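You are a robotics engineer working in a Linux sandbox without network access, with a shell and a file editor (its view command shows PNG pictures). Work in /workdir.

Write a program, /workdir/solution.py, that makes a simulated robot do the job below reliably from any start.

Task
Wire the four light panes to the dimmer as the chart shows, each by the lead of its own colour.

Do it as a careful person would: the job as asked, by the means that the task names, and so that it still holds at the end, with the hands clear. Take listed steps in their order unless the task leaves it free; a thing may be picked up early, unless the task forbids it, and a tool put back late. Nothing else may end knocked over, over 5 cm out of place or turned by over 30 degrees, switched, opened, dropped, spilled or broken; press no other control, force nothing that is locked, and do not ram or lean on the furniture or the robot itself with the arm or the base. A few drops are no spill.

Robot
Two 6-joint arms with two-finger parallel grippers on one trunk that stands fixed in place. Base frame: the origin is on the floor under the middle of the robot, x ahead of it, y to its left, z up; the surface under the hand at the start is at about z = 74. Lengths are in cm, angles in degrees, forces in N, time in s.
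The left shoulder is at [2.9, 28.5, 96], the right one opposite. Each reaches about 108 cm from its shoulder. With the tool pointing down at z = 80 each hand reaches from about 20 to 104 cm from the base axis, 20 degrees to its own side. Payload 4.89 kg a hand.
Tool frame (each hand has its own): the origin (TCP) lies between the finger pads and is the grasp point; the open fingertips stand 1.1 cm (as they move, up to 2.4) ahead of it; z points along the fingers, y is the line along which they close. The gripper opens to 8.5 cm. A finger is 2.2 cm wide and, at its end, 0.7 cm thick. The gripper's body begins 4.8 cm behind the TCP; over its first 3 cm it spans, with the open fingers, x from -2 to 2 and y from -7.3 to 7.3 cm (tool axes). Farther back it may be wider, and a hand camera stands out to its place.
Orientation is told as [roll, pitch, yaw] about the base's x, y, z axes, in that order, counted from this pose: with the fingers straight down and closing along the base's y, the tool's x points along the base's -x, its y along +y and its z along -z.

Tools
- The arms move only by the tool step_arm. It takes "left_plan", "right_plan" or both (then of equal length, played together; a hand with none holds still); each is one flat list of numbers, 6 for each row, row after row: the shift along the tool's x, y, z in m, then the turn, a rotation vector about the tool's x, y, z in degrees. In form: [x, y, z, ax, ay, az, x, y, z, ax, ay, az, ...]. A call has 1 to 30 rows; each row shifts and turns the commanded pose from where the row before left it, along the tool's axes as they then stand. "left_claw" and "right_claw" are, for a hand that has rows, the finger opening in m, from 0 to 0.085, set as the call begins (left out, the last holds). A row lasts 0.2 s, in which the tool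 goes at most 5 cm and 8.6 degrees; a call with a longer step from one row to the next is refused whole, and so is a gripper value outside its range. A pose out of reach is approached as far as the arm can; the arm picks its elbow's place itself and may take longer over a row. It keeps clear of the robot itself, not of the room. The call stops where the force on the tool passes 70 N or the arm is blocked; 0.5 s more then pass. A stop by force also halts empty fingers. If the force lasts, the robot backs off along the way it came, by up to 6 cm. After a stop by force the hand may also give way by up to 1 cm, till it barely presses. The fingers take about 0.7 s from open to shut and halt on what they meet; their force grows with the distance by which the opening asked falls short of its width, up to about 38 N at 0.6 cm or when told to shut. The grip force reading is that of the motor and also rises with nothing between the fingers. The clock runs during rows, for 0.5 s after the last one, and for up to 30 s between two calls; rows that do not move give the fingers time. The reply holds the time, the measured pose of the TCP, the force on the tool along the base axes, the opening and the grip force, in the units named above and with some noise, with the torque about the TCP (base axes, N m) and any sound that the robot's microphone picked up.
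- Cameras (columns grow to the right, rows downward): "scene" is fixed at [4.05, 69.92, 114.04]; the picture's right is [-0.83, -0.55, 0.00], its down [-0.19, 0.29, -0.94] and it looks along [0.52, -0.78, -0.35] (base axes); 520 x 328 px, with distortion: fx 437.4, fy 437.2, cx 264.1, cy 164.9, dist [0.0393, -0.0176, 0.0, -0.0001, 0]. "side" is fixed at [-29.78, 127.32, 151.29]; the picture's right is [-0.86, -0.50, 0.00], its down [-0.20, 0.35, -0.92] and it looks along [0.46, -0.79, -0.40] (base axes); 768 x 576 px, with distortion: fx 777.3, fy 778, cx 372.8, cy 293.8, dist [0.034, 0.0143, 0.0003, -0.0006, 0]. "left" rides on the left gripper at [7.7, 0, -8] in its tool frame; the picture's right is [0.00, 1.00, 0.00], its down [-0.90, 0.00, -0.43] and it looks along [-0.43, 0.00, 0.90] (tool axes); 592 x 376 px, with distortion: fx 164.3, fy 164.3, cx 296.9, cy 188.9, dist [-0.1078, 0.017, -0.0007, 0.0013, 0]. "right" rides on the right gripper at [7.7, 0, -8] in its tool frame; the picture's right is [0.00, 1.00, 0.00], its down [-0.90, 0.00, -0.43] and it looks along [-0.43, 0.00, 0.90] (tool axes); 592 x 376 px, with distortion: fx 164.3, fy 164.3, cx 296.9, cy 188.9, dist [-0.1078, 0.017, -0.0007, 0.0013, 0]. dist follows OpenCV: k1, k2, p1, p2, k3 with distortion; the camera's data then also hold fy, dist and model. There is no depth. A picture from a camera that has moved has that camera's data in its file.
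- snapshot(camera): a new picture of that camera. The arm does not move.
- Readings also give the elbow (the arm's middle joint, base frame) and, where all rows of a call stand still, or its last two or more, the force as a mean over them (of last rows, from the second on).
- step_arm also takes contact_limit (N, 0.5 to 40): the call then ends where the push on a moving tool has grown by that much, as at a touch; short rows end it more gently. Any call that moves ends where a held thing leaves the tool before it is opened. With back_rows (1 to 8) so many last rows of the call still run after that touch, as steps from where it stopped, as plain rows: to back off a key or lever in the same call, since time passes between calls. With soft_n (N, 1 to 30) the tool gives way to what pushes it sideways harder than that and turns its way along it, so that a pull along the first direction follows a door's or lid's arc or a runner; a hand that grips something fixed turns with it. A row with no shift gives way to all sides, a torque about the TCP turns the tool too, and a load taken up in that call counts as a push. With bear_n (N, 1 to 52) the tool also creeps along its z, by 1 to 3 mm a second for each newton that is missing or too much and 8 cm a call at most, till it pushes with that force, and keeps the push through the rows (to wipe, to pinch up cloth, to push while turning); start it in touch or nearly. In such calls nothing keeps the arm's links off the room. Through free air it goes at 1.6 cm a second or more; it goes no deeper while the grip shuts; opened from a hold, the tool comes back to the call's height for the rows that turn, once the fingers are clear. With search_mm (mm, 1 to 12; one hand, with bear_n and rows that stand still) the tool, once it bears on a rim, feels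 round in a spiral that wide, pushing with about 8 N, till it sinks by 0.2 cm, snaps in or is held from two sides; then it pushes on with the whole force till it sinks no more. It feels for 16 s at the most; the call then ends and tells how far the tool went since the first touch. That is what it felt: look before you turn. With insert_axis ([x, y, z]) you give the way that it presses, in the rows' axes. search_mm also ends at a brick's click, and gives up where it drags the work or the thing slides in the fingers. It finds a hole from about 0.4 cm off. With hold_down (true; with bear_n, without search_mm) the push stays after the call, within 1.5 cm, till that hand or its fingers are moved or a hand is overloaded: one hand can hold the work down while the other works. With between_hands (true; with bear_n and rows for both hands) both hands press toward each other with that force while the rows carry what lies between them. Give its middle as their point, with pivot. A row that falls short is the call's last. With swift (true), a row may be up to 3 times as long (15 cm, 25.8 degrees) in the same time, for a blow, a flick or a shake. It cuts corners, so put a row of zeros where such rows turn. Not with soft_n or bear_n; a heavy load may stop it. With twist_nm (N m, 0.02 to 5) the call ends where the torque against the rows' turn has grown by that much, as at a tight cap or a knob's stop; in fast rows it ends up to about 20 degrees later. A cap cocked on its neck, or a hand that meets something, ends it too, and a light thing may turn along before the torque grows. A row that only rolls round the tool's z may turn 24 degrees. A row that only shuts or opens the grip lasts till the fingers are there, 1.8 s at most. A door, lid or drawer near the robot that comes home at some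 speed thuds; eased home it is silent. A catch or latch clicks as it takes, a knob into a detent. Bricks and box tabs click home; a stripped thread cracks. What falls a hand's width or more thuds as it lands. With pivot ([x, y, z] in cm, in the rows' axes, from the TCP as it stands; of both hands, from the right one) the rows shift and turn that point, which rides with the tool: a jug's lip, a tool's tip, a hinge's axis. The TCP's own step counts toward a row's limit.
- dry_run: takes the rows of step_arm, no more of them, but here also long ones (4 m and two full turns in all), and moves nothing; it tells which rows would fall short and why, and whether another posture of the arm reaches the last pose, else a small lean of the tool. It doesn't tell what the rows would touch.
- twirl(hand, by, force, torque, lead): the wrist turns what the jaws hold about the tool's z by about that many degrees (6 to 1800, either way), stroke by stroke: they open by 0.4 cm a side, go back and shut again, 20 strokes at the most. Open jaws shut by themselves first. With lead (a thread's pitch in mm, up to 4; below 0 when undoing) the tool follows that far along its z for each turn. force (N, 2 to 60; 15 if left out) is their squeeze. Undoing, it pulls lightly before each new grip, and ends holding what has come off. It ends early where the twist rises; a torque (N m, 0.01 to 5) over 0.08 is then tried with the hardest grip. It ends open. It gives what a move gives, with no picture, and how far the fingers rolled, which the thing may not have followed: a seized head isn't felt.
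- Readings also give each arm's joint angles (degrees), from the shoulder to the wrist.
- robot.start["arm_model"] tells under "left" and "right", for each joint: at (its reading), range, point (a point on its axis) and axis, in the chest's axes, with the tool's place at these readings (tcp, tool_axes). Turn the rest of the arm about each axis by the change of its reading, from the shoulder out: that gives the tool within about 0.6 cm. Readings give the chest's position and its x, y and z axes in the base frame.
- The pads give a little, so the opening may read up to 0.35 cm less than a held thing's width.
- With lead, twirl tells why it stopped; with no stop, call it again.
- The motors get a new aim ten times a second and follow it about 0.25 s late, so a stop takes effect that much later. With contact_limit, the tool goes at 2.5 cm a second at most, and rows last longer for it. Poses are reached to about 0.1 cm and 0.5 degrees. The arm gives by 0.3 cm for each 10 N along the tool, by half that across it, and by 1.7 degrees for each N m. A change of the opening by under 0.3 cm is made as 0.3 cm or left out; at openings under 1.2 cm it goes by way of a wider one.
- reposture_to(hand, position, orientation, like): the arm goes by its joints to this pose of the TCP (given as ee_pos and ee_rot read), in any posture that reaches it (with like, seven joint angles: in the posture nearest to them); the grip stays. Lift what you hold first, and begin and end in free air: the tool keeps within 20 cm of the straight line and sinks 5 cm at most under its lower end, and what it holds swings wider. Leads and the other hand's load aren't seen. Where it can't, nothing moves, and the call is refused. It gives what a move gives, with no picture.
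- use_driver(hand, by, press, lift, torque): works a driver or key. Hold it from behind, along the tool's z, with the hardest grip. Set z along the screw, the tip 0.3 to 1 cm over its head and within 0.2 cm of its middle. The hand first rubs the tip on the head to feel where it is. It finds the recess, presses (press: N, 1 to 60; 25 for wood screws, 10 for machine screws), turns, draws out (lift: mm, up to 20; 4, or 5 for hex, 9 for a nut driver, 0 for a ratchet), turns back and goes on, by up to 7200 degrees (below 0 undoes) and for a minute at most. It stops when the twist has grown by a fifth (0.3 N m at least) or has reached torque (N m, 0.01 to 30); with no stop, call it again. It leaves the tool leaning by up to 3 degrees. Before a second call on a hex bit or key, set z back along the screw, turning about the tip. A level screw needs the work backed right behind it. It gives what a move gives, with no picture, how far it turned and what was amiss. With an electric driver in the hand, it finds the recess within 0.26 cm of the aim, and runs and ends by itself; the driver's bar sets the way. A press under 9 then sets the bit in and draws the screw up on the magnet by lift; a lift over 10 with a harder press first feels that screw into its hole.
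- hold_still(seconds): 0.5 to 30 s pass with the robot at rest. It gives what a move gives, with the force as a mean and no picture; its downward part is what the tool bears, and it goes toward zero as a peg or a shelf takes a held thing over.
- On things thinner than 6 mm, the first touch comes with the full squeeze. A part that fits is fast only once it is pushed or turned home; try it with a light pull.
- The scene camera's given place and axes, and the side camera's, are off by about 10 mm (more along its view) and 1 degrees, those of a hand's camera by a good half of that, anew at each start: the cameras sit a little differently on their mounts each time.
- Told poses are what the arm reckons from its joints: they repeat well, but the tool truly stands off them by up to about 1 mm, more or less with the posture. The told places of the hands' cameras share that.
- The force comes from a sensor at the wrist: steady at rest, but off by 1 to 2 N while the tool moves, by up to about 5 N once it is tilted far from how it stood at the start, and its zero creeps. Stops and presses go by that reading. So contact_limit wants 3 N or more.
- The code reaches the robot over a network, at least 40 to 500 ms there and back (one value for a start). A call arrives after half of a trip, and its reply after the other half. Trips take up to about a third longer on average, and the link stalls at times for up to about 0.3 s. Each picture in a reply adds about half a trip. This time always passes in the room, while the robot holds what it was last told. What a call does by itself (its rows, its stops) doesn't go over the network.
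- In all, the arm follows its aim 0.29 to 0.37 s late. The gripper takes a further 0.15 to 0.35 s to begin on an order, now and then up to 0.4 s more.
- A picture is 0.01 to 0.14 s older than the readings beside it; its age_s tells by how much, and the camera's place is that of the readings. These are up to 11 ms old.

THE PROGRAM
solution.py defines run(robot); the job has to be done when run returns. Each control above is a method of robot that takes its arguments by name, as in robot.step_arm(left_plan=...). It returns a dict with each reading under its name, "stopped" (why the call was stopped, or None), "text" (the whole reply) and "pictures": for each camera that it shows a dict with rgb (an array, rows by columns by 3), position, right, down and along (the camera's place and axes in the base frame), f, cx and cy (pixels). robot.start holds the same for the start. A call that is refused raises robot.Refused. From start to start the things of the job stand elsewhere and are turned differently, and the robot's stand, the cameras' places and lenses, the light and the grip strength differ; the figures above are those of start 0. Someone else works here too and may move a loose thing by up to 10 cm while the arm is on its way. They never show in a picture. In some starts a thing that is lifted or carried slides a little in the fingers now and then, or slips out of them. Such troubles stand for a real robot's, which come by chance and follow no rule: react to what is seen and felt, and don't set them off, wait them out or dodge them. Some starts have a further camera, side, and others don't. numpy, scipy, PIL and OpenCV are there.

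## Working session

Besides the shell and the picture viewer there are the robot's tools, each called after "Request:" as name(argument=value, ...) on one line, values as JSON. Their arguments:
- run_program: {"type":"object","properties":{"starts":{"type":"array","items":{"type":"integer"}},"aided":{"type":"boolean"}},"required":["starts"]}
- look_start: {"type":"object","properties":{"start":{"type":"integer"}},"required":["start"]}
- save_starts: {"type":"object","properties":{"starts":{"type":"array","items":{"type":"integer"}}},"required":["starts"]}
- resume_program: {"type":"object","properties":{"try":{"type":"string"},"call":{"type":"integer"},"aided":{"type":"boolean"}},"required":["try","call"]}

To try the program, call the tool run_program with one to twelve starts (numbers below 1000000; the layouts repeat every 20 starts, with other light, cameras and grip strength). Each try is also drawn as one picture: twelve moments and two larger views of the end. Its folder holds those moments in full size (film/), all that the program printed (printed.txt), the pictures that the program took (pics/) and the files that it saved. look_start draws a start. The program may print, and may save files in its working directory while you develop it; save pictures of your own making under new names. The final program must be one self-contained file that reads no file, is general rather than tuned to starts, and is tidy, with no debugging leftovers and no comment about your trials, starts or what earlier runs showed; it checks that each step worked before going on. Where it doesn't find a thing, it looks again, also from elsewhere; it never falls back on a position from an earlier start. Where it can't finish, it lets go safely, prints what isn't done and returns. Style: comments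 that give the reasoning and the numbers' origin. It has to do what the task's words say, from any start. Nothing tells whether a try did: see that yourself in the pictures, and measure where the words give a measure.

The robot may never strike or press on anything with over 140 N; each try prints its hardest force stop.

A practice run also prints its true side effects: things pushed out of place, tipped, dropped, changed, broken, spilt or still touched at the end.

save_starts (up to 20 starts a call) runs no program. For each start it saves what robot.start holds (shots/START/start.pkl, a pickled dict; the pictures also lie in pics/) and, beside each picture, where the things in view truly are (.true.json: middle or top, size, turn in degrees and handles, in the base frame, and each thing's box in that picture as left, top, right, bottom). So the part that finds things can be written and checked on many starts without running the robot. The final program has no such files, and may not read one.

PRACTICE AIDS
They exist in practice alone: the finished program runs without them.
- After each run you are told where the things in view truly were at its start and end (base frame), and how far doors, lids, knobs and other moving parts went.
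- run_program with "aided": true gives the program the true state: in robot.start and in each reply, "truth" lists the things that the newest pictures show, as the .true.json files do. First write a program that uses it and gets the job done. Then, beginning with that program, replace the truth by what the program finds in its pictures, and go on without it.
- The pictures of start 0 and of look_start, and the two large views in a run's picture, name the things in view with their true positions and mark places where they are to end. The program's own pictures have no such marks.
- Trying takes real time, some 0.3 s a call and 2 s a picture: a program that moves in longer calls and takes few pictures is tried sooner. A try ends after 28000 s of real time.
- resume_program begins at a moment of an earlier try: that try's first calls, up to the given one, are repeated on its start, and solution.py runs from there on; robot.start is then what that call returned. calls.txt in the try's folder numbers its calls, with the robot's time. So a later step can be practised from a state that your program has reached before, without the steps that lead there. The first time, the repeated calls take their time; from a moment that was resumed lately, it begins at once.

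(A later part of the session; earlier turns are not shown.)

```bash
cd /workdir && cat src/h_job.py
```

```text
# ---------------------------------------------------------------- the job

WIDE_OPEN = 8.5     # the fingers then hide the least of a picture
FEW_CORDS = 0.6     # less cord than this (cm) under the fingers is only blur from nearby
EDGE_MARGIN = 4.0   # a plug's middle from the table's edge: its length to the pin's tip, and the edge's doubt
GENTLE_PULL = 4.5   # above the noise of a moving hand's force reading, below the 7 N at which a box slides

# How the pin is tried: (left, up, droop). The hole takes it from 0.2 cm off, so steps of 0.27 leave no gaps; up and
# down come first, as that is how a plug shifts between the pads. A cord may also have lifted the plug's rear until
# the pin met the table, at 14 degrees; such a plug only goes in with the hand tipped forward by as much.
PROBES = [(0, 0, 0), (0, 0.27, 0), (0, 0, 14), (0, -0.27, 0), (0, 0, 7),
          (0.23, 0.14, 0), (-0.23, -0.14, 0), (-0.23, 0.14, 0), (0.23, -0.14, 0),
          (0.2, 0.1, 14), (-0.2, 0.1, 14), (0, -0.54, 0), (0, 0.54, 0)]
FREE_PIN = 0.66     # a pin that lies in line gets 0.7 to 0.95 cm deep under a light push; one that binds, less

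# A pin that binds in its socket is rocked by these (pitch, yaw, push). A plug may sit 8 degrees askew between the
# pads, but past a pitch of 3 the hand would meet a screen's frame. A plug latches at 12 to 17 N and may slide
# between the pads from 18 N on, so more than that is tried last.
ROCKING = [(pitch, yaw, 16.5) for pitch, yaw in ((-1.5, 0), (1.5, 0), (0, -1.5), (0, 1.5), (-3, 0), (3, 0),
                                                 (-5.5, 0), (0, -2.5), (0, 2.5), (-8, 0))]
ROCKING += [(pitch, yaw, push) for push in (19.0, 22.0) for pitch, yaw in ((3, 0), (-7, 0), (0, -2), (0, 2), (-7, 0))]

# How a hand sheds a cord that clings to it: (ahead, left, turn). The cords are fast at the boxes, so ahead they go slack.
SHEDDING = [(4, 0, 0), (4, 4, 45), (4, -4, -45), (-3, 0, 0)]
TAUT_Z = TABLE_Z + 28.0     # a lead that is plugged in at both ends cannot be lifted higher

# From where the table is pictured (x, distance from the middle, height); the later ones when a plug is not found.
OVERVIEWS = [(47, 14, 24), (38, 9, 22), (50, 26, 28), (55, 9, 28), (38, 26, 26)]


class Job(Rig):
    def __init__(self, robot):
        super().__init__(robot)
        self.wanted = []        # (box, socket index, colour) for all eight sockets
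        self.doubtful = []      # (box, socket index) where a plug sits that may not be latched
        self.pressed = []       # those of them that have been latched anew
        self.views = []         # the latest pictures: two of the boxes' fronts, then two from above
        self.plugs = {}         # the loose plugs in them, by colour
        self.held = None        # the grasp, while a plug is in a hand
        self.pull = GENTLE_PULL     # how hard that hand may pull at the cord; 0 once the cord has held it back
        self.holder = None      # the hand that presses on a box
        self.lifter = None      # the hand that holds a screen up
        self.among_cords = None     # the hand that has been down among the cords, until it is known to be free of them
        self.shifts = 0         # how often a screen has been moved out of the way
        self.unchecked = []     # (box, colour) for each try that is left to draw a lead from under a box
        self.tried = []         # the grasps that did not end in a socket, so that they are not simply repeated
        self.freed = None       # the colour of the plug that was last laid free
        self.covered = set()    # the colours of which a plug looked clear from afar but not from near
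        self.edge = None        # the x of the table's near edge
        self.hauls = collections.Counter()          # how often each lead has been drawn up over that edge
        self.setbacks = collections.Counter()       # failed steps, by the lead's colour

    # ---- looking

    def station(self, hand, x, y, z, pitch=0):
        """A pose on this hand's side of the dimmer (before that is found: of the robot's middle)."""
        middle = self.boxes[0].middle[1] if self.boxes else 0.0
        return Pose([x, middle + self.arms[hand].side * y, TABLE_Z + z], [0, pitch, 0])

    def look_with_both(self, x, y, z, pitch=0):
        """Both hands go to like places on their own sides and take a picture."""
        def goal(hand):
            # Near its shoulder a hand cannot tip as far forward, and near a box it has to stay higher.
            poses = [self.station(hand, x, y, z + higher, pitch * share)
                     for higher in (0, 5, 10) for share in (1.0, 0.8, 0.6)]
            return next((pose for pose in poses if self.room(hand, pose, WIDE_OPEN) > 1.0), poses[0])

        # The hand that is farther over to the other side makes way first, unless the other hems it in.
        order = sorted(HANDS, key=lambda hand: self.arms[hand].side * (self.pose(hand).place - goal(hand).place)[1])
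        for hand in order if self.route(order[0], goal(order[0]), WIDE_OPEN) else order[::-1]:
            self.travel(hand, goal(hand), WIDE_OPEN)
        return [self.look(hand) for hand in HANDS]

    def park(self, hand):
        """The fingers stay a little open: shutting as they set off, they might catch an arching cord."""
        if not self.pose(hand).is_near(self.arms[hand].parked, 1.0):
            self.travel(hand, self.arms[hand].parked, OPENING)

    def survey(self):
        """Find the boxes, calibrate both cameras on their rings, and read the chart."""
        self.move({hand: [self.pose(hand).at_height(max(self.pose(hand).place[2], OVER_SCREENS_Z + 3))] for hand in HANDS})
        from_above = self.look_with_both(44, 14, 28)    # a camera's first picture tells it the table's colour
        for x, y in ((41, 12), (36, 16), (44, 9), (32, 12)):
            self.boxes = []
            for camera in self.cameras.values():
                camera.mount[:] = 0.0
            # A screen's rings are faint from the side, so the hands also look from farther out.
            views = self.look_with_both(x, y + 16, 17, -40) + self.look_with_both(x, y, 17, -40)
            self.boxes = find_boxes(views) or []
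            if self.boxes and self.calibrate(views):
                break
        else:
            raise Trouble("the dimmer and the screens were not found")
        self.edge = np.mean([near_edge(view) for view in from_above])
        for hand, x, y, z in (("left", 46, 14, 32), ("right", 46, 14, 32), ("left", 52, 0, 36), ("right", 38, 0, 40)):
            self.park(other_hand(hand))
            self.travel(hand, self.station(hand, x, y, z, -70))
            order = read_chart(self.look(hand), self.boxes[0])
            if order:
                break
        else:
            raise Trouble("the chart could not be read")
        self.wanted = [(self.boxes[0], index, colour) for index, colour in enumerate(order)]
        self.wanted += [(box, index, colour) for box in self.boxes[1:] for index, colour in enumerate(box.kinds)]
        self.unchecked = [pair for pair in itertools.product(self.boxes, COLOURS) for _ in range(3)]

    def calibrate(self, views):
        """A camera's told mount is off by up to a centimetre. The rings stand still, so seeing them with
        the hand turned several ways shows that error. Tells whether the pictures then agree."""
        for hand in HANDS:
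            self.park(other_hand(hand))
            for pitch, turn, distance, sight in ((-40, 0, 18, 30), (-40, -35, 20, 30), (-40, 35, 20, 30),
                                                 (-58, 0, 20, 22), (-15, 0, 19, 35)):
                pose = viewing_pose(self.boxes[0].middle, [0, pitch, turn * self.arms[hand].side], distance, sight)
                if self.room(hand, pose, WIDE_OPEN) > 1.0:
                    self.travel(hand, pose, WIDE_OPEN)
                    views = views + [self.look(hand)]
        mounts = [camera.mount for camera in self.cameras.values()]
        for find in (search_rings, functools.partial(sight_rings, reach=0.6)):
            sightings = find(views, self.boxes)
            if len(sightings) < 12:
                return False
            misses = adjust(sightings, self.boxes, mounts)
        seen = {(box, index) for _, box, index, _ in sightings}
        # A mount is off by some 0.6 cm and 0.6 degrees; five times that means that rings have been mixed up.
        return len(seen) == 8 and len(misses) > 30 and np.percentile(misses, 80) < 1.0 and np.abs(mounts).max() < 3.0

    def follow_box(self, box, views):
        """Bring a box's pose up to date, as it may have been moved. Tells whether enough of its rings were seen."""
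        def evidence(placed):
            # A ring with a plug in it is easily mismatched where a cord crosses it, so it counts half.
            return sum(0.5 if index in box.plugged else 1.0 for _, _, index, _ in sight_rings(views, [placed], 1.5))

        score, found = max((search_box(view, box.kinds, box) for view in views), key=lambda result: result[0])
        found.plugged = box.plugged
        # The search is coarse, so it is heeded only if more rings show where it puts the box.
        best = max([box, found] if score > CLEAR_BOX else [box], key=evidence)
        if evidence(best) < 1:
            return False
        box.middle, box.yaw = best.middle, best.yaw
        adjust(sight_rings(views, [box], 1.5), [box], yaw_doubt=3.0)
        return True

    def look_over(self, overview):
        """Picture the boxes and the table, and check what is in each socket."""
        front = self.boxes[0].middle[0]
        self.views = self.look_with_both(front - 16, 14, 17, -40)
        lost = [box for box in self.boxes if not self.follow_box(box, self.views)]
        if lost:        # a screen that has been turned outwards shows its rings from farther out
            views = self.views + self.look_with_both(front - 16, 30, 17, -40)
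            for box in lost:
                self.follow_box(box, views)
        self.views += self.look_with_both(*overview)
        self.doubtful = []
        for box, index, colour in self.wanted:
            # A cord may hide a plug from one camera, or pass for one, so what is believed changes only if all agree.
            seen = {plug_in_socket(view, box, index, colour) for view in self.views
                    if view.shows(view.project(box.at(-2.0, box.offsets[index])))}
            if index in box.plugged and seen == {False} and self.ring_shows(box, index):
                del box.plugged[index]
            elif index not in box.plugged and seen == {True} and not self.ring_shows(box, index):
                box.plugged[index] = colour
                self.doubtful.append((box, index))
        for colour in COLOURS:
            plugs = loose_plugs(self.views, colour, self.boxes) if self.open_sockets(colour) else []
            self.plugs[colour] = [plug for plug in plugs if plug.score > SURE_PLUG or self.among_leads(plug.middle)]

    def inspect(self):
        """A pull at a cord may have drawn a plug part way out again, which only shows from right above it."""
        for box in self.boxes:
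            hand = "right" if box.middle[1] < self.boxes[0].middle[1] else "left"
            self.park(other_hand(hand))
            poses = [viewing_pose(box.at(-out, 0.0), [0, 0, box.yaw], 29.0, 0.0) for out in (1.5, 5.0, 10.0)]
            self.travel(hand, next((pose for pose in poses if self.room(hand, pose, WIDE_OPEN) > 1.0), poses[0]), WIDE_OPEN)
            view = self.look(hand)
            # Where the picture is still against a latch that has been heard twice more, it is the picture that errs.
            self.doubtful += [(box, index) for index, colour in box.plugged.items()
                              if stands_out(view, box, index, colour) and self.pressed.count((box, index)) < 2]

    def ring_shows(self, box, index):
        """Whether the socket looks empty from the front; from above, a plug may pass for the ring."""
        return any(match_ring(view, box.kinds[index], box.socket(index), box.yaw, 1.0) is not None
                   for view in self.views[:2])

    # ---- choosing

    def open_sockets(self, colour=None):
        return [(box, index) for box, index, wanted in self.wanted if index not in box.plugged and colour in (None, wanted)]

    def among_leads(self, place):
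        """Whether this place is in front of the row of boxes; other things stand beyond its ends."""
        return abs(place[1] - self.boxes[0].middle[1]) < 30

    def pairings(self, plugs, sockets):
        """Each of a lead's loose plugs with its socket. A lead lies as a U; its left end has to go to
        the socket on the left, or the cord gets a loop and is then barely long enough."""
        if len(plugs) == 2:
            left = unit(plugs[0].heading + 90) + unit(plugs[1].heading + 90)
            plugs = sorted(plugs, key=lambda plug: plug.middle @ left)
            sockets = sorted(sockets, key=lambda socket: socket[0].socket(socket[1])[1])
        return zip(plugs, sockets)

    def grasp_for(self, plug, socket):
        """The square grasp for that socket if the plug lies free; else one that serves to lay it free, or None."""
        square, choices = None, []
        if socket:
            cords = Cords(self.views, self.boxes, plug.middle, 7.0, plug)
            square, choices = square_grasp(self.arms, self.boxes, plug, socket), body_grasps(cords, plug)
            in_the_way = max(cords.under(plug.middle + 0.2 * unit(plug.heading), plug.heading, 1.7, OPENING / 2 + 0.7))
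            if square and in_the_way < FEW_CORDS and not any(map(square.is_like, self.tried)):
                return square
        choices = [*choices, *cord_grasps(Cords(self.views, self.boxes, plug.middle, 13.0), plug)]
        return cheapest_grasp(self.arms, self.boxes, choices, self.tried) or square

    def blind_grasp(self, plug):
        """A grasp on the body of a covered plug, for when its cord offers no hold either; or None."""
        cords = Cords(self.views, self.boxes, plug.middle, 7.0, plug)
        grasp = cheapest_grasp(self.arms, self.boxes, body_grasps(cords, plug), self.tried)
        if grasp:
            grasp.blind, grasp.gaps = True, (grasp.gaps[0], grasp.gaps[1] + 0.4)    # a cord may come along
        return grasp

    def choose(self, at_a_loss):
        """The next grasp, or None if no plug is seen that can be taken. Where a lead has too few plugs in
        plain view, what half fits a plug is taken for a covered one; when at a loss, whatever fits at all."""
        choices = []
        for colour, plugs in self.plugs.items():
            sockets = self.open_sockets(colour)
            bar = SURE_PLUG if colour in self.covered else CLEAR_PLUG
            clear = [plug for plug in plugs if plug.score > bar][:len(sockets)]
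            covered = [(plug, None) for plug in plugs[len(clear):] if plug.score > HALF_PLUG or at_a_loss]
            for plug, socket in [*self.pairings(clear, sockets), *covered[:2 * (len(clear) < len(sockets))]]:
< truncated lines 235-463 >
...ng_poses(screen, None):
                    if self.room(hand, pose, FRAME_OPENING) > 0.4:
                        self.shifts += 1
                        self.lift_screen(hand, screen, pose)
                        away = 1.3 * unit(screen.yaw) + arm.side * 1.0 * unit(screen.yaw + 90)
                        self.move({hand: [self.pose(hand).shifted(away)]}, step=0.3, contact_limit=5)
                        return True
        return False

    def release_screen(self):
        hand, self.lifter = self.lifter, None
        if self.gap(hand) < FRAME_OPENING - 1:
            self.move({hand: [self.pose(hand).at_height(TABLE_Z + FRAME_HEIGHT - 0.6)]}, step=0.2, contact_limit=5)
            self.grip(hand, FRAME_OPENING)
        self.move({hand: [self.pose(hand).at_height(OVER_SCREENS_Z)]}, step=1.5)

    # ---- plugging in

    def face_socket(self, box, index, distance):
        """Pictures of the socket by the hand that holds the plug, one after the other. The hand tips forward,
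        which brings the box out from behind the fingers, and stands aside, or the cord would hide the ring."""
        hand = self.held.hand
        for aside in self.arms[hand].side * np.array([2.5, -2.5, 6.0]):
            for pitch, turn in itertools.product((-30, -20, -42), (0, 25, -25)):
                pose = viewing_pose(box.socket(index), [0, pitch, box.yaw + turn], distance, aside=aside)
                if self.room(hand, pose, OPENING) > 0.8 and self.route(hand, pose, 0.0):
                    self.carry(hand, pose)
                    yield self.look(hand)
                    break

    def hold_box(self, box, index):
        """The other hand presses the box onto the table with its shut fingertips, and leaves the push on.
        Gives the roll that keeps the plugging hand clear of it."""
        hand = plugging_hand(box, index)
        hold = best_hold(self.arms, self.boxes, box, index, hand)
        if hold is None:
            raise Trouble("there is no room to hold the box")
        holder, (pose, roll) = other_hand(hand), hold
        self.travel(holder, pose.at_height(max(pose.place[2] + 3, TRAVEL_Z)), 0.0)
        self.holder = holder
        if self.move({holder: [pose.shifted(0.8 * UP)]}, contact_limit=6) \
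                or not self.move({holder: [pose.shifted(-0.6 * UP)]}, step=0.2, contact_limit=4):
            raise Trouble("the box's top is not where it was expected")
        idle, press = self.force(holder), dict(bear_n=HOLD_FORCE, hold_down=True, insert_axis=(-pose.axes[2]).tolist())
        self.move({holder: []}, rest=5, **press)
        # As it bends, the arm also shoves the box on with 5 to 14 N, which would add to the plug's push.
        # So it is drawn back until it pulls against that push instead.
        shove = (self.force(holder) - idle - HOLD_PULL * unit(box.yaw)) * [1, 1, 0]
        self.move({holder: [self.pose(holder).shifted(ARM_GIVE * shove)]}, step=0.25, rest=3, **press)
        if self.force(holder)[2] < 0.7 * HOLD_FORCE:
            raise Trouble("the hold did not build up")
        return roll

    def release_box(self):
        holder, self.holder = self.holder, None
        self.move({holder: [self.pose(holder).shifted(4.5 * UP)]}, step=1.5)

    def depth(self, box):
        """How deep the held plug's pin is behind the box's front."""
        pose = self.pose(self.held.hand)
        return (pose.place + pose.axes @ pin_tip(self.held.droop, self.held.lag) - box.middle) @ unit(box.yaw)

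    def probe(self, box, index, roll, left, up, droop):
        """Push the held plug's pin lightly at the socket or beside it. Gives how deep it got."""
        held, inward = self.held, unit(box.yaw)
        held.droop = droop
        ready = plugging_pose(box, index, -0.55, roll, droop, held.lag).shifted(left * unit(box.yaw + 90) + up * UP)
        self.move({held.hand: [ready]}, step=0.5, contact_limit=12)
        self.settle(held.hand, ready)
        # A pin slides in with up to 7 N; on the box's front the push rises at once.
        self.move({held.hand: [ready.shifted(1.55 * inward)]}, step=0.12, contact_limit=11)
        if self.gap(held.hand) < held.gaps[0] / 2:
            raise Trouble("the plug slipped out")
        return self.depth(box)

    def draw_back(self, box, clearance):
        """Draw the held plug straight back until its pin is this far from the box's front."""
        hand = self.held.hand
        self.move({hand: [self.pose(hand).shifted(-(self.depth(box) + clearance) * unit(box.yaw))]}, step=0.4)

    def find_hole(self, box, index, roll):
        """Feel for the socket with the held plug's pin, and leave the pin part way in."""
        held, depths = self.held, {}
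        self.carry(held.hand, plugging_pose(box, index, -0.8, roll))
        for left, up, droop in PROBES:
            if not droop or self.room(held.hand, plugging_pose(box, index, 0.0, roll, droop), OPENING) > 0:
                depth = self.probe(box, index, roll, left, up, droop)
                if depth > FREE_PIN:
                    return
                self.draw_back(box, 0.6)
                depths[left, up, droop] = depth + held.lag
                # The least depth is that of the box's front. The arm gives by 0.1 cm; the rest is the plug's lag.
                held.lag = min(min(depths.values()) - 0.1, 0.3)
                if max(depths.values()) - held.lag > FREE_PIN:
                    break
        # If the pin has at least been in the socket's mouth, it may yet be rocked in.
        if self.probe(box, index, roll, *max(depths, key=depths.get)) < 0.3:
            self.draw_back(box, 1.8)
            raise Trouble("the pin did not find the socket")

    def push_home(self, box, index, roll):
        """Push the plug on in small steps until its latch is heard, then let go with both hands."""
        hand, inward = self.held.hand, unit(box.yaw)
        droop, pitch, turn, rocking = self.held.droop, 0.0, 0.0, list(ROCKING)
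        pin = pin_tip(droop, self.held.lag) + [0.5, 0.0, 0.0]       # the middle of its part in the socket
        for _ in range(45):
            if self.heard("snap") or not rocking or self.depth(box) > PIN_LENGTH + 0.8:
                break
            here, push = self.pose(hand), -self.force(hand) @ inward
            pitch, turn, wanted = rocking.pop(0) if push > 14.5 else (pitch, turn, 18.0)     # what has eased it is kept
            goal = Pose(here.place + here.axes @ pin, leaning(box.yaw + turn, roll, pitch - droop))
            # The arm gives by 0.05 cm for each newton at the pin. Yielding to the side also keeps the pin from binding.
            shift = np.clip(0.05 * (wanted - push), -0.1, 0.17) * inward + 0.008 * (self.force(hand) + push * inward)
            if self.move({hand: [goal.shifted(shift - goal.axes @ pin)]}, step=0.1, rest=1):
                break
        if not self.heard("snap"):
            self.move({hand: []}, rest=5)       # the latch may still be creeping over
        if not self.heard("snap"):
            # The first move only takes the bend out of the arm.
            self.move({hand: [Pose(self.pose(hand).place - 1.2 * inward, leaning(box.yaw, roll, -droop))]}, step=0.2)
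            self.draw_back(box, 1.8)
            raise Trouble("the plug did not latch")
        box.plugged[index], self.held = self.held.plug.colour, None
        self.grip(hand, OPENING)
        unbent = self.pose(hand).shifted(-0.8 * inward)     # or the pads would scrape up the box's front
        self.move({hand: [unbent, unbent.shifted(-2.5 * unbent.axes[:, 2])]}, step=1.0)
        self.release_box()
        self.move({hand: [self.pose(hand).shifted(2.3 * UP - 3 * inward)]})

    def plug_in(self, box, index):
        """Bring the held plug to its socket, have the other hand hold the box, and plug it in."""
        # With the camera 26 cm off, the hand is still clear of a box that has been moved 10 cm towards it.
        if not any(self.follow_box(box, [view]) for view in self.face_socket(box, index, 26.0)):
            raise Trouble("the socket is not in view")
        roll = self.hold_box(box, index)
        # Only now does the box stand as it will for the push.
        for view in self.face_socket(box, index, 19.5):
            sightings = sight_rings([view], [box], 1.2)
            if any(seen == index for _, _, seen, _ in sightings):
                adjust(sightings, [box], yaw_doubt=1.5)
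                break
        self.find_hole(box, index, roll)
        self.push_home(box, index, roll)

    def press_again(self, box, index):
        """Take a plug where it hangs in its socket, and latch it."""
        hand, colour = plugging_hand(box, index), box.plugged.pop(index)
        self.park(other_hand(hand))
        self.travel(hand, plugging_pose(box, index, -8.0).at_height(TRAVEL_Z + 3), OPENING)
        roll = self.hold_box(box, index)
        pose = plugging_pose(box, index, PIN_LENGTH - 0.9, roll)      # it stands out by 0.4 cm to its whole pin
        self.travel(hand, pose.shifted(-3 * pose.axes[:, 2]), OPENING)
        self.among_cords = hand
        if self.move({hand: [pose]}, step=0.5, contact_limit=6):
            raise Trouble("something is in the way of the fingers")
        below = box.at(-12.0, box.offsets[index], PLUG_RADIUS - SOCKET_HEIGHT)      # where to lay it if it has to come out
        self.shut_on(Grasp(Plug(colour, below, box.yaw, 1.0), hand, Pose([*below[:2], GRASP_Z], [0, 0, box.yaw])))
        # Its latch is only heard again after it has popped, some 0.85 cm from home.
        for back in (0.4, 0.7, 1.0, 1.3):
            if not self.heard("pop"):
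                self.move({hand: [pose.shifted(-back * unit(box.yaw))]}, step=0.1)
        self.push_home(box, index, roll)
        self.pressed.append((box, index))

    # ---- the whole

    def rise(self):
        """Take the empty hand straight up from among the cords. One of them may cling to a fingertip and would drag its
        boxes along, so the hand stops at the least pull that can be felt, and gives slack until the cord drops off."""
        hand = self.among_cords
        low, gap = self.pose(hand).at_height(TRAVEL_Z), self.gap(hand)
        with contextlib.suppress(Trouble):      # failing that, the hand rises only as far as the other leaves it room
            self.park(other_hand(hand))
        for ahead, left, turn in SHEDDING:
            steps = self.pose(hand).towards(self.pose(hand).at_height(TAUT_Z), 2.0)
            way = list(itertools.takewhile(lambda pose: self.room(hand, pose, gap) > 0, steps))
            if not self.move({hand: way}, contact_limit=3):
                self.among_cords = None
                return
            self.move({hand: [self.pose(hand).at_height(TRAVEL_Z)]})
            slack = Pose(low.place + [ahead, left, 0], low.angles + [0, 0, turn])
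            if self.room(hand, slack, gap) > 0.5:
                self.move({hand: [slack]}, rest=1, contact_limit=GENTLE_PULL)
        raise Trouble("a cord clings to the fingers")

    def let_go(self):
        """Free the box and lay down the plug, whichever is in hand, and lift the fingers clear."""
        if self.lifter:
            self.release_screen()
        if self.holder:
            self.release_box()
        if self.held:
            with contextlib.suppress(Trouble):      # the plug has to go down even if the other hand cannot make room
                self.park(other_hand(self.held.hand))
            self.put_down()
        for hand in HANDS:
            if self.pose(hand).place[2] < TRAVEL_Z - 1:
                self.move({hand: [self.pose(hand).at_height(TRAVEL_Z)]})
        if self.among_cords:
            self.rise()

    def wire(self):
        """Look, do the next thing, and look again, until every plug is seen in its socket."""
        misses = 0      # looks in a row that showed no plug to take
        colour = None   # of the lead in hand
        for _ in range(100):
            try:
                self.let_go()
                if colour and not self.pull:        # its cord held the hand back, so it may yet be caught under a box
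                    self.unchecked += [(box, colour) for box in self.boxes if colour not in box.plugged.values()]
                colour = None
                self.look_over(OVERVIEWS[misses % len(OVERVIEWS)])
                if self.free_a_lead():
                    continue
                if not self.open_sockets() and not self.doubtful:
                    self.inspect()
                if self.doubtful:
                    self.press_again(*self.doubtful[0])
                    continue
                if not self.open_sockets():
                    return
                grasp = self.choose(at_a_loss=misses >= 2)
                # A lead that hangs over the edge may slide off if it is only moved about.
                if not (grasp and grasp.socket) and any(map(self.haul_in, COLOURS)):
                    continue
                misses = 0 if grasp else misses + 1
                if grasp is None:
                    raise Trouble("no plug was found that can be taken")
                if grasp.socket and self.make_way(*grasp.socket):
                    continue
                colour = grasp.plug.colour
                self.take(grasp)
                if grasp.socket:
                    self.plug_in(*grasp.socket)
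                    self.tried.remove(grasp)
                else:
                    self.freed = colour
            except Trouble:
                self.setbacks[colour] += 1
                self.freed = None
                if sum(self.setbacks.values()) > 25:
                    raise
                self.stand_clear()
        raise Trouble("the leads could not be laid free")

    def stand_clear(self):
        """Let go of everything and take both hands up and away, as far as that can be done safely."""
        with contextlib.suppress(Trouble):
            self.let_go()
        # The hand that is farther over to the other side goes first; if the other is in its way, it tries again.
        for hand in 2 * sorted(HANDS, key=lambda hand: self.arms[hand].side * self.pose(hand).place[1]):
            with contextlib.suppress(Trouble):
                if hand != self.among_cords:
                    self.park(hand)

    def report(self):
        undone = [f"the {colour} lead in " + (f"dimmer socket {index + 1}" if box.is_dimmer else "its pane's socket")
                  for box, index, colour in self.wanted if index not in box.plugged or (box, index) in self.doubtful]
        if not self.wanted:
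            print("Not done: nothing has been wired.")
        else:
            print("Not done: " + "; ".join(undone) + "." if undone else "All four panes are wired as the chart shows.")


def run(robot):
    job = Job(robot)
    try:
        job.survey()
        job.wire()
    except Trouble as trouble:
        print("Giving up:", trouble)
    job.stand_clear()
    job.report()
```

```bash
cd /workdir && sed -n 232,470p src/h_job.py
```

```text
            clear = [plug for plug in plugs if plug.score > bar][:len(sockets)]
            covered = [(plug, None) for plug in plugs[len(clear):] if plug.score > HALF_PLUG or at_a_loss]
            for plug, socket in [*self.pairings(clear, sockets), *covered[:2 * (len(clear) < len(sockets))]]:
                # Plugs near the boxes go first, before seated leads come to lie over them. A lead's end for the
                # screen goes before its other end, which opens the U; once begun, the lead is finished, and a
                # plug that has been laid free is taken at once. A lead that has given trouble waits, and
                # so does a plug that has been taken before and is still in the same place.
                rank = 3 * self.setbacks[colour] - plug.middle[0] / 2 - 3 * (len(sockets) == 1)
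                rank += 2 * sum(last.plug.colour == colour and np.linalg.norm(last.plug.middle - plug.middle) < 3
                                for last in self.tried)
                if socket:
                    rank -= 3 * (not socket[0].is_dimmer)
                    rank -= 10 * (colour == self.freed)
                choices.append((rank + (0 if socket else 10 * (1 - plug.score)), plug, socket))
        choices.sort(key=lambda choice: choice[0])
        grasps = (self.grasp_for(plug, socket) for _, plug, socket in choices)
        blind = (self.blind_grasp(plug) for _, plug, _ in choices if at_a_loss and plug.score > HALF_PLUG)
        return next(filter(None, itertools.chain(grasps, blind)), None)

    def free_spots(self, grasp, miss):
        """Poses in which to lay the held plug down, the best first: on bare table well clear of the boxes, within
        the lead's length, and turned so that the plug can then be taken squarely. `miss` tells by how much a
        place falls short of where the plug should go; without it, it stays near the hand."""
        here, colour = self.pose(grasp.hand), grasp.plug.colour
        cords = Cords(self.views, self.boxes, here.place, 22.0, None if grasp.by_cord else grasp.plug)
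        rears = [box.at(-BODY_LENGTH - RELIEF_LENGTH, box.offsets[index])
                 for box, index, wanted in self.wanted if wanted == colour and index in box.plugged]
        # A lead is 60 cm long. But where a plug is only guessed at, the cord may have been taken anywhere.
        leashes = [(rear, 36 if grasp.plug.score > CLEAR_PLUG else np.linalg.norm(here.place - rear) + 1) for rear in rears]
        # A held cord is stiff enough to push the lead's other plug ahead of it, and over the edge.
        pushed = [plug.middle[0] for plug in self.plugs[colour] if grasp.by_cord]
        spare = max(min(pushed, default=np.inf) - self.edge - EDGE_MARGIN, 0.5)
        choices = []
        for dx, dy, turn in itertools.product(np.arange(-18, 19, 2.0), np.arange(-18, 19, 2.0), (0, 40, -40, 80, -80)):
            turned = here.angles[2] + turn - grasp.pose.angles[2]
            pose = Pose(here.at_height(grasp.pose.place[2]).place + [dx, dy, 0], grasp.pose.angles + [0, 0, turned])
            to_plug = Rotation.from_euler("z", turned, degrees=True).apply(grasp.plug.middle - grasp.pose.place)
            plug, shift = Plug(colour, pose.place + to_plug, grasp.plug.heading + turned, 1.0), pose.place - grasp.pose.place
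            clear = min((box.middle - plug.middle) @ unit(box.yaw) for box in self.boxes
                        if box.is_dimmer or abs((plug.middle - box.middle) @ unit(box.yaw + 90)) < box.width / 2 + 7)
            # A cord can only pull, so then the hand has to go ahead of the plug, by more than the slack.
            follows = not grasp.by_cord or (shift @ unit(plug.heading) < -5 and shift @ unit(grasp.plug.heading) < 0)
            stays_on = plug.middle[0] > self.edge + EDGE_MARGIN and -shift[0] < spare
            if follows and clear > 10 and stays_on and self.among_leads(plug.middle) \
                    and all(np.linalg.norm(pose.place - rear) < length for rear, length in leashes):
                cost = miss(plug.middle) / 2 if miss else np.hypot(dx, dy) / 8
                clutter = max(cords.under(plug.middle, plug.heading, 4.0, 3.5))
                choices.append((cost + abs(turn) / 40 + clutter / 2, plug, pose))
        for _, plug, pose in sorted(choices, key=lambda choice: choice[0]):
            if room_for_grasp(self.arms, grasp.hand, self.boxes, pose, grasp.opening) > 0.5 \
                    and all(square_grasp(self.arms, self.boxes, plug, socket) for socket in self.open_sockets(colour)):
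                yield pose

    # ---- handling a plug

    def take(self, grasp):
        """Look at the plug again on the way down, as it may have been moved, and shut the fingers on it."""
        hand = grasp.hand
        self.tried.append(grasp)
        self.park(other_hand(hand))
        self.travel(hand, grasp.pose.shifted(8.5 * UP), grasp.opening)
        if grasp.blind:
            self.covered.discard(grasp.plug.colour)
        else:
            grasp = self.aim(grasp)
        if grasp.socket:
            self.move({hand: [grasp.pose.shifted(4 * UP)]}, rest=1, contact_limit=6)
            grasp = self.aim(grasp)
        above, self.among_cords = grasp.pose.shifted(0.8 * UP), hand
        if self.move({hand: [above]}, rest=1, contact_limit=6):
            raise Trouble("something is in the way of the fingers")
        self.settle(hand, above)
        if self.move({hand: [grasp.pose]}, step=0.2, contact_limit=4):
            if not self.pose(hand).is_near(grasp.pose, 0.35):
                raise Trouble("the fingers did not get down to the plug")
            # A fingertip stands on a cord, and would pinch it against the table in shutting.
            self.move({hand: [self.pose(hand).shifted(0.15 * UP)]}, rest=1)
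        self.shut_on(grasp)

    def aim(self, grasp):
        """The grasp again, from a new picture of its plug."""
        view, old = self.look(grasp.hand), grasp.plug
        plug = fit_plug(view, old.colour, old.middle, old.heading + np.arange(-12, 12.1, 1.5), 0.8, 0.05)
        if plug.score < CLEAR_PLUG:
            self.covered.add(plug.colour)
            raise Trouble("the plug is covered, or not where it was")
        if not grasp.socket:
            return Grasp(plug, grasp.hand, grasp.pose.shifted(plug.middle - old.middle), grasp.opening, grasp.gaps)
        again = square_grasp(self.arms, self.boxes, plug, grasp.socket)
        if again is None or abs(again.pose.angles[2] - grasp.pose.angles[2]) > 45:
            raise Trouble("the plug cannot be taken squarely after all")
        return again

    def shut_on(self, grasp):
        """Shut the fingers, and open them again if they meet nothing, or a cord along with the plug."""
        self.grip(grasp.hand, 0.0)
        gap = self.gap(grasp.hand)
        if not grasp.gaps[0] < gap < grasp.gaps[1]:
            self.grip(grasp.hand, grasp.opening)
            raise Trouble(f"the fingers shut to {gap} cm, which is not the plug's width")
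        self.held, self.pull = grasp, GENTLE_PULL

    def carry(self, hand, goal):
        """Travel with a plug, and give way if a cord pulls. Tilting the hand changes the force reading
        too, by 1 N in 9 degrees, so the way is cut into pieces that turn it no more than that."""
        # A detour would drag the lead about, and so slow a hand needs little room.
        route, steps, first = self.route(hand, goal, 0.0, enough=0.1), [self.pose(hand)], 0
        if route is None:
            raise Trouble(f"the {hand} hand has no free way")
        for pose in route:
            steps += steps[-1].towards(pose, 2.0)
        for last, pose in enumerate(steps):
            if pose is steps[-1] or np.linalg.norm((pose.angles - steps[first].angles) * [1, 1, 0.25]) > 7:
                if self.move({hand: steps[first + 1:last + 1]}, contact_limit=self.pull or GENTLE_PULL):
                    here = self.pose(hand).place
                    reached = min(range(first, last + 1), key=lambda k: np.linalg.norm(steps[k].place - here))
                    self.move({hand: steps[max(0, reached - 3):reached][::-1]}, contact_limit=10)
                    self.pull = 0.0
                    raise Trouble("a cord holds the hand back")
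                first = last
        if self.gap(hand) < self.held.gaps[0] / 2:
            raise Trouble("the plug slipped out")

    def put_down(self, miss=None):
        """Lay the held plug on a free spot; if a cord does not let it get there, then right here or where it came from."""
        grasp, hand = self.held, self.held.hand
        free = list(itertools.islice(self.free_spots(grasp, miss), 1)) if self.pull else []
        for spot in [*free, None, grasp.pose]:
            here = self.pose(hand)
            spot = spot or Pose([*here.place[:2], grasp.pose.place[2]], [*grasp.pose.angles[:2], here.angles[2]])
            if self.gap(hand) > grasp.gaps[0] / 2 and spot.place[0] > min(self.edge + EDGE_MARGIN, grasp.pose.place[0] - 1):
                try:
                    self.carry(hand, spot.shifted(1.2 * UP))
                except Trouble:
                    continue
                self.move({hand: [spot.shifted(0.1 * UP)]}, step=0.2, contact_limit=4)
                break
        self.held = None
        self.grip(hand, max(grasp.opening, self.gap(hand) + 1.0))

    def haul_in(self, colour):
        """A plug that is nowhere on the table may hang over its near edge: draw it up by the cord. Tells whether it did."""
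        missing = len(self.open_sockets(colour)) > sum(plug.score > HALF_PLUG for plug in self.plugs[colour])
        found = runs_off(self.views[2:], colour, self.edge + EDGE_MARGIN) if missing and self.hauls[colour] < 6 else None
        if found is None:
            return False
        place, heading = found
        tips = np.array([*place[:2], max(GRASP_Z - FINGERTIP, place[2] - 1.5)])       # the cord in the middle of the pads
        unseen = Plug(colour, place + 4 * unit(heading), heading, 0.0)
        choices = [(0.0, grasp) for grasp in both_hands_grasps(unseen, tips, 0, heading, 2 * OPENING, CORD_GAPS)]
        grasp = cheapest_grasp(self.arms, self.boxes, choices, self.tried)
        if grasp is None:
            return False
        self.hauls[colour] += 1
        self.take(grasp)
        # The hanging plug keeps the cord taut. Drawn in along itself, it gets the slack for being lifted.
        self.move({grasp.hand: [grasp.pose.shifted(1.5 * UP - 5 * unit(heading))]}, contact_limit=GENTLE_PULL)
        self.put_down(lambda spot: -2 * spot[0])
        return True

    # ---- a box in the way

    def free_a_lead(self):
        """Draw a lead from under a box, and tell whether there was one. A cord cannot
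        slide under a box, so what has been seen to lie free is not checked again."""
        while self.unchecked:
            box, colour = self.unchecked.pop(0)
            # The far camera sees too little of a cord in a box's shade.
            place = runs_under(min(self.views[2:], key=lambda view: np.linalg.norm(view.place - box.middle)), box, colour)
            if place is not None and self.draw_out(box, colour, place):
                return True
        return False

    def draw_out(self, box, colour, place):
        """A box that stands on a cord would be dragged along, so one hand sees to the box
        while the other draws the lead out. Tells whether there was room for both."""
        helper = "left" if place[1] > self.boxes[0].middle[1] else "right"

        def help_for(grasp):
            balls = None if grasp.hand == helper else way_down(self.arms[grasp.hand], grasp.pose, grasp.opening)
            poses = [] if balls is None else helping_poses(box, place)
            opening = 0.0 if box.is_dimmer else FRAME_OPENING
            return next((pose for pose in poses if self.room(helper, pose, opening, balls) > 0.4), None)

        # The plug nearer to that place is on the strand that runs farther under the box.
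        choices = [(cost + np.linalg.norm(plug.middle - place) / 5, grasp)
                   for plug in self.plugs[colour] if plug.score > CLEAR_PLUG
                   for cost, grasp in body_grasps(Cords(self.views, self.boxes, plug.middle, 7.0, plug), plug)
                   if help_for(grasp)]
        grasp = cheapest_grasp(self.arms, self.boxes, choices, self.tried)
        if grasp is None:
            return False
        self.take(grasp)
        self.pull = 0.0     # should the helper fail, the plug stays here
        pose = help_for(grasp)
        if box.is_dimmer:
            self.travel(helper, pose, 0.0, contact_limit=8)
            self.move({helper: [pose.shifted(1.3 * unit(box.yaw))]}, step=0.3, contact_limit=5)
            self.pull = 12.0    # twice the friction under half of its weight
            aim = grasp.plug.middle - 12 * unit(box.yaw)        # straight away from the fingertips
            self.put_down(lambda spot: np.linalg.norm(spot - aim))
            self.park(helper)
        else:
            self.lift_screen(helper, box, pose)
            self.pull = GENTLE_PULL
            self.put_down(lambda spot: -np.linalg.norm(spot - place))       # the farther away, the more cord comes out
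        return True

    def lift_screen(self, hand, screen, pose):
        """Take a screen by its frame and raise it by a few cords' thickness."""
        self.travel(hand, pose.at_height(OVER_SCREENS_Z), FRAME_OPENING)
        self.lifter = hand
        if self.move({hand: [pose]}, rest=1, contact_limit=5):
            raise Trouble("the screen's frame is not where it was expected")
        self.grip(hand, 0.0)
        if abs(self.gap(hand) - FRAME_THICKNESS) > 0.5:
            raise Trouble("the fingers did not take the screen's frame")
        # The foot's weight lies in front of the frame, so the foot swings back by some 0.15 cm; the hand makes up for that.
        self.move({hand: [pose.shifted(1.4 * UP - 0.15 * unit(screen.yaw))]}, step=0.3, rest=2)
        if self.force(hand)[2] > -6:        # half of its weight
            raise Trouble("the screen did not come up")

    def make_way(self, box, index):
        """If a screen's frame leaves the hand no room at this socket, set the screen a little back and aside.
        Tells whether it did. Two such shifts in all keep it well within 5 cm of its place."""
        hand = plugging_hand(box, index)
        arm = self.arms[hand]
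        way = way_in(arm, box, index, arm.side * max(ROLLS))
        for screen in self.boxes[1:]:
            if screen is not box and way is not None and room_to_boxes(way, [screen]) < 0.4 and self.shifts < 2:
                self.park(other_hand(hand))
                for pose in helping_poses(screen, None):
                    if self.room(hand, pose, FRAME_OPENING) > 0.4:
                        self.shifts += 1
                        self.lift_screen(hand, screen, pose)
                        away = 1.3 * unit(screen.yaw) + arm.side * 1.0 * unit(screen.yaw + 90)
                        self.move({hand: [self.pose(hand).shifted(away)]}, step=0.3, contact_limit=5)
                        return True
        return False
```

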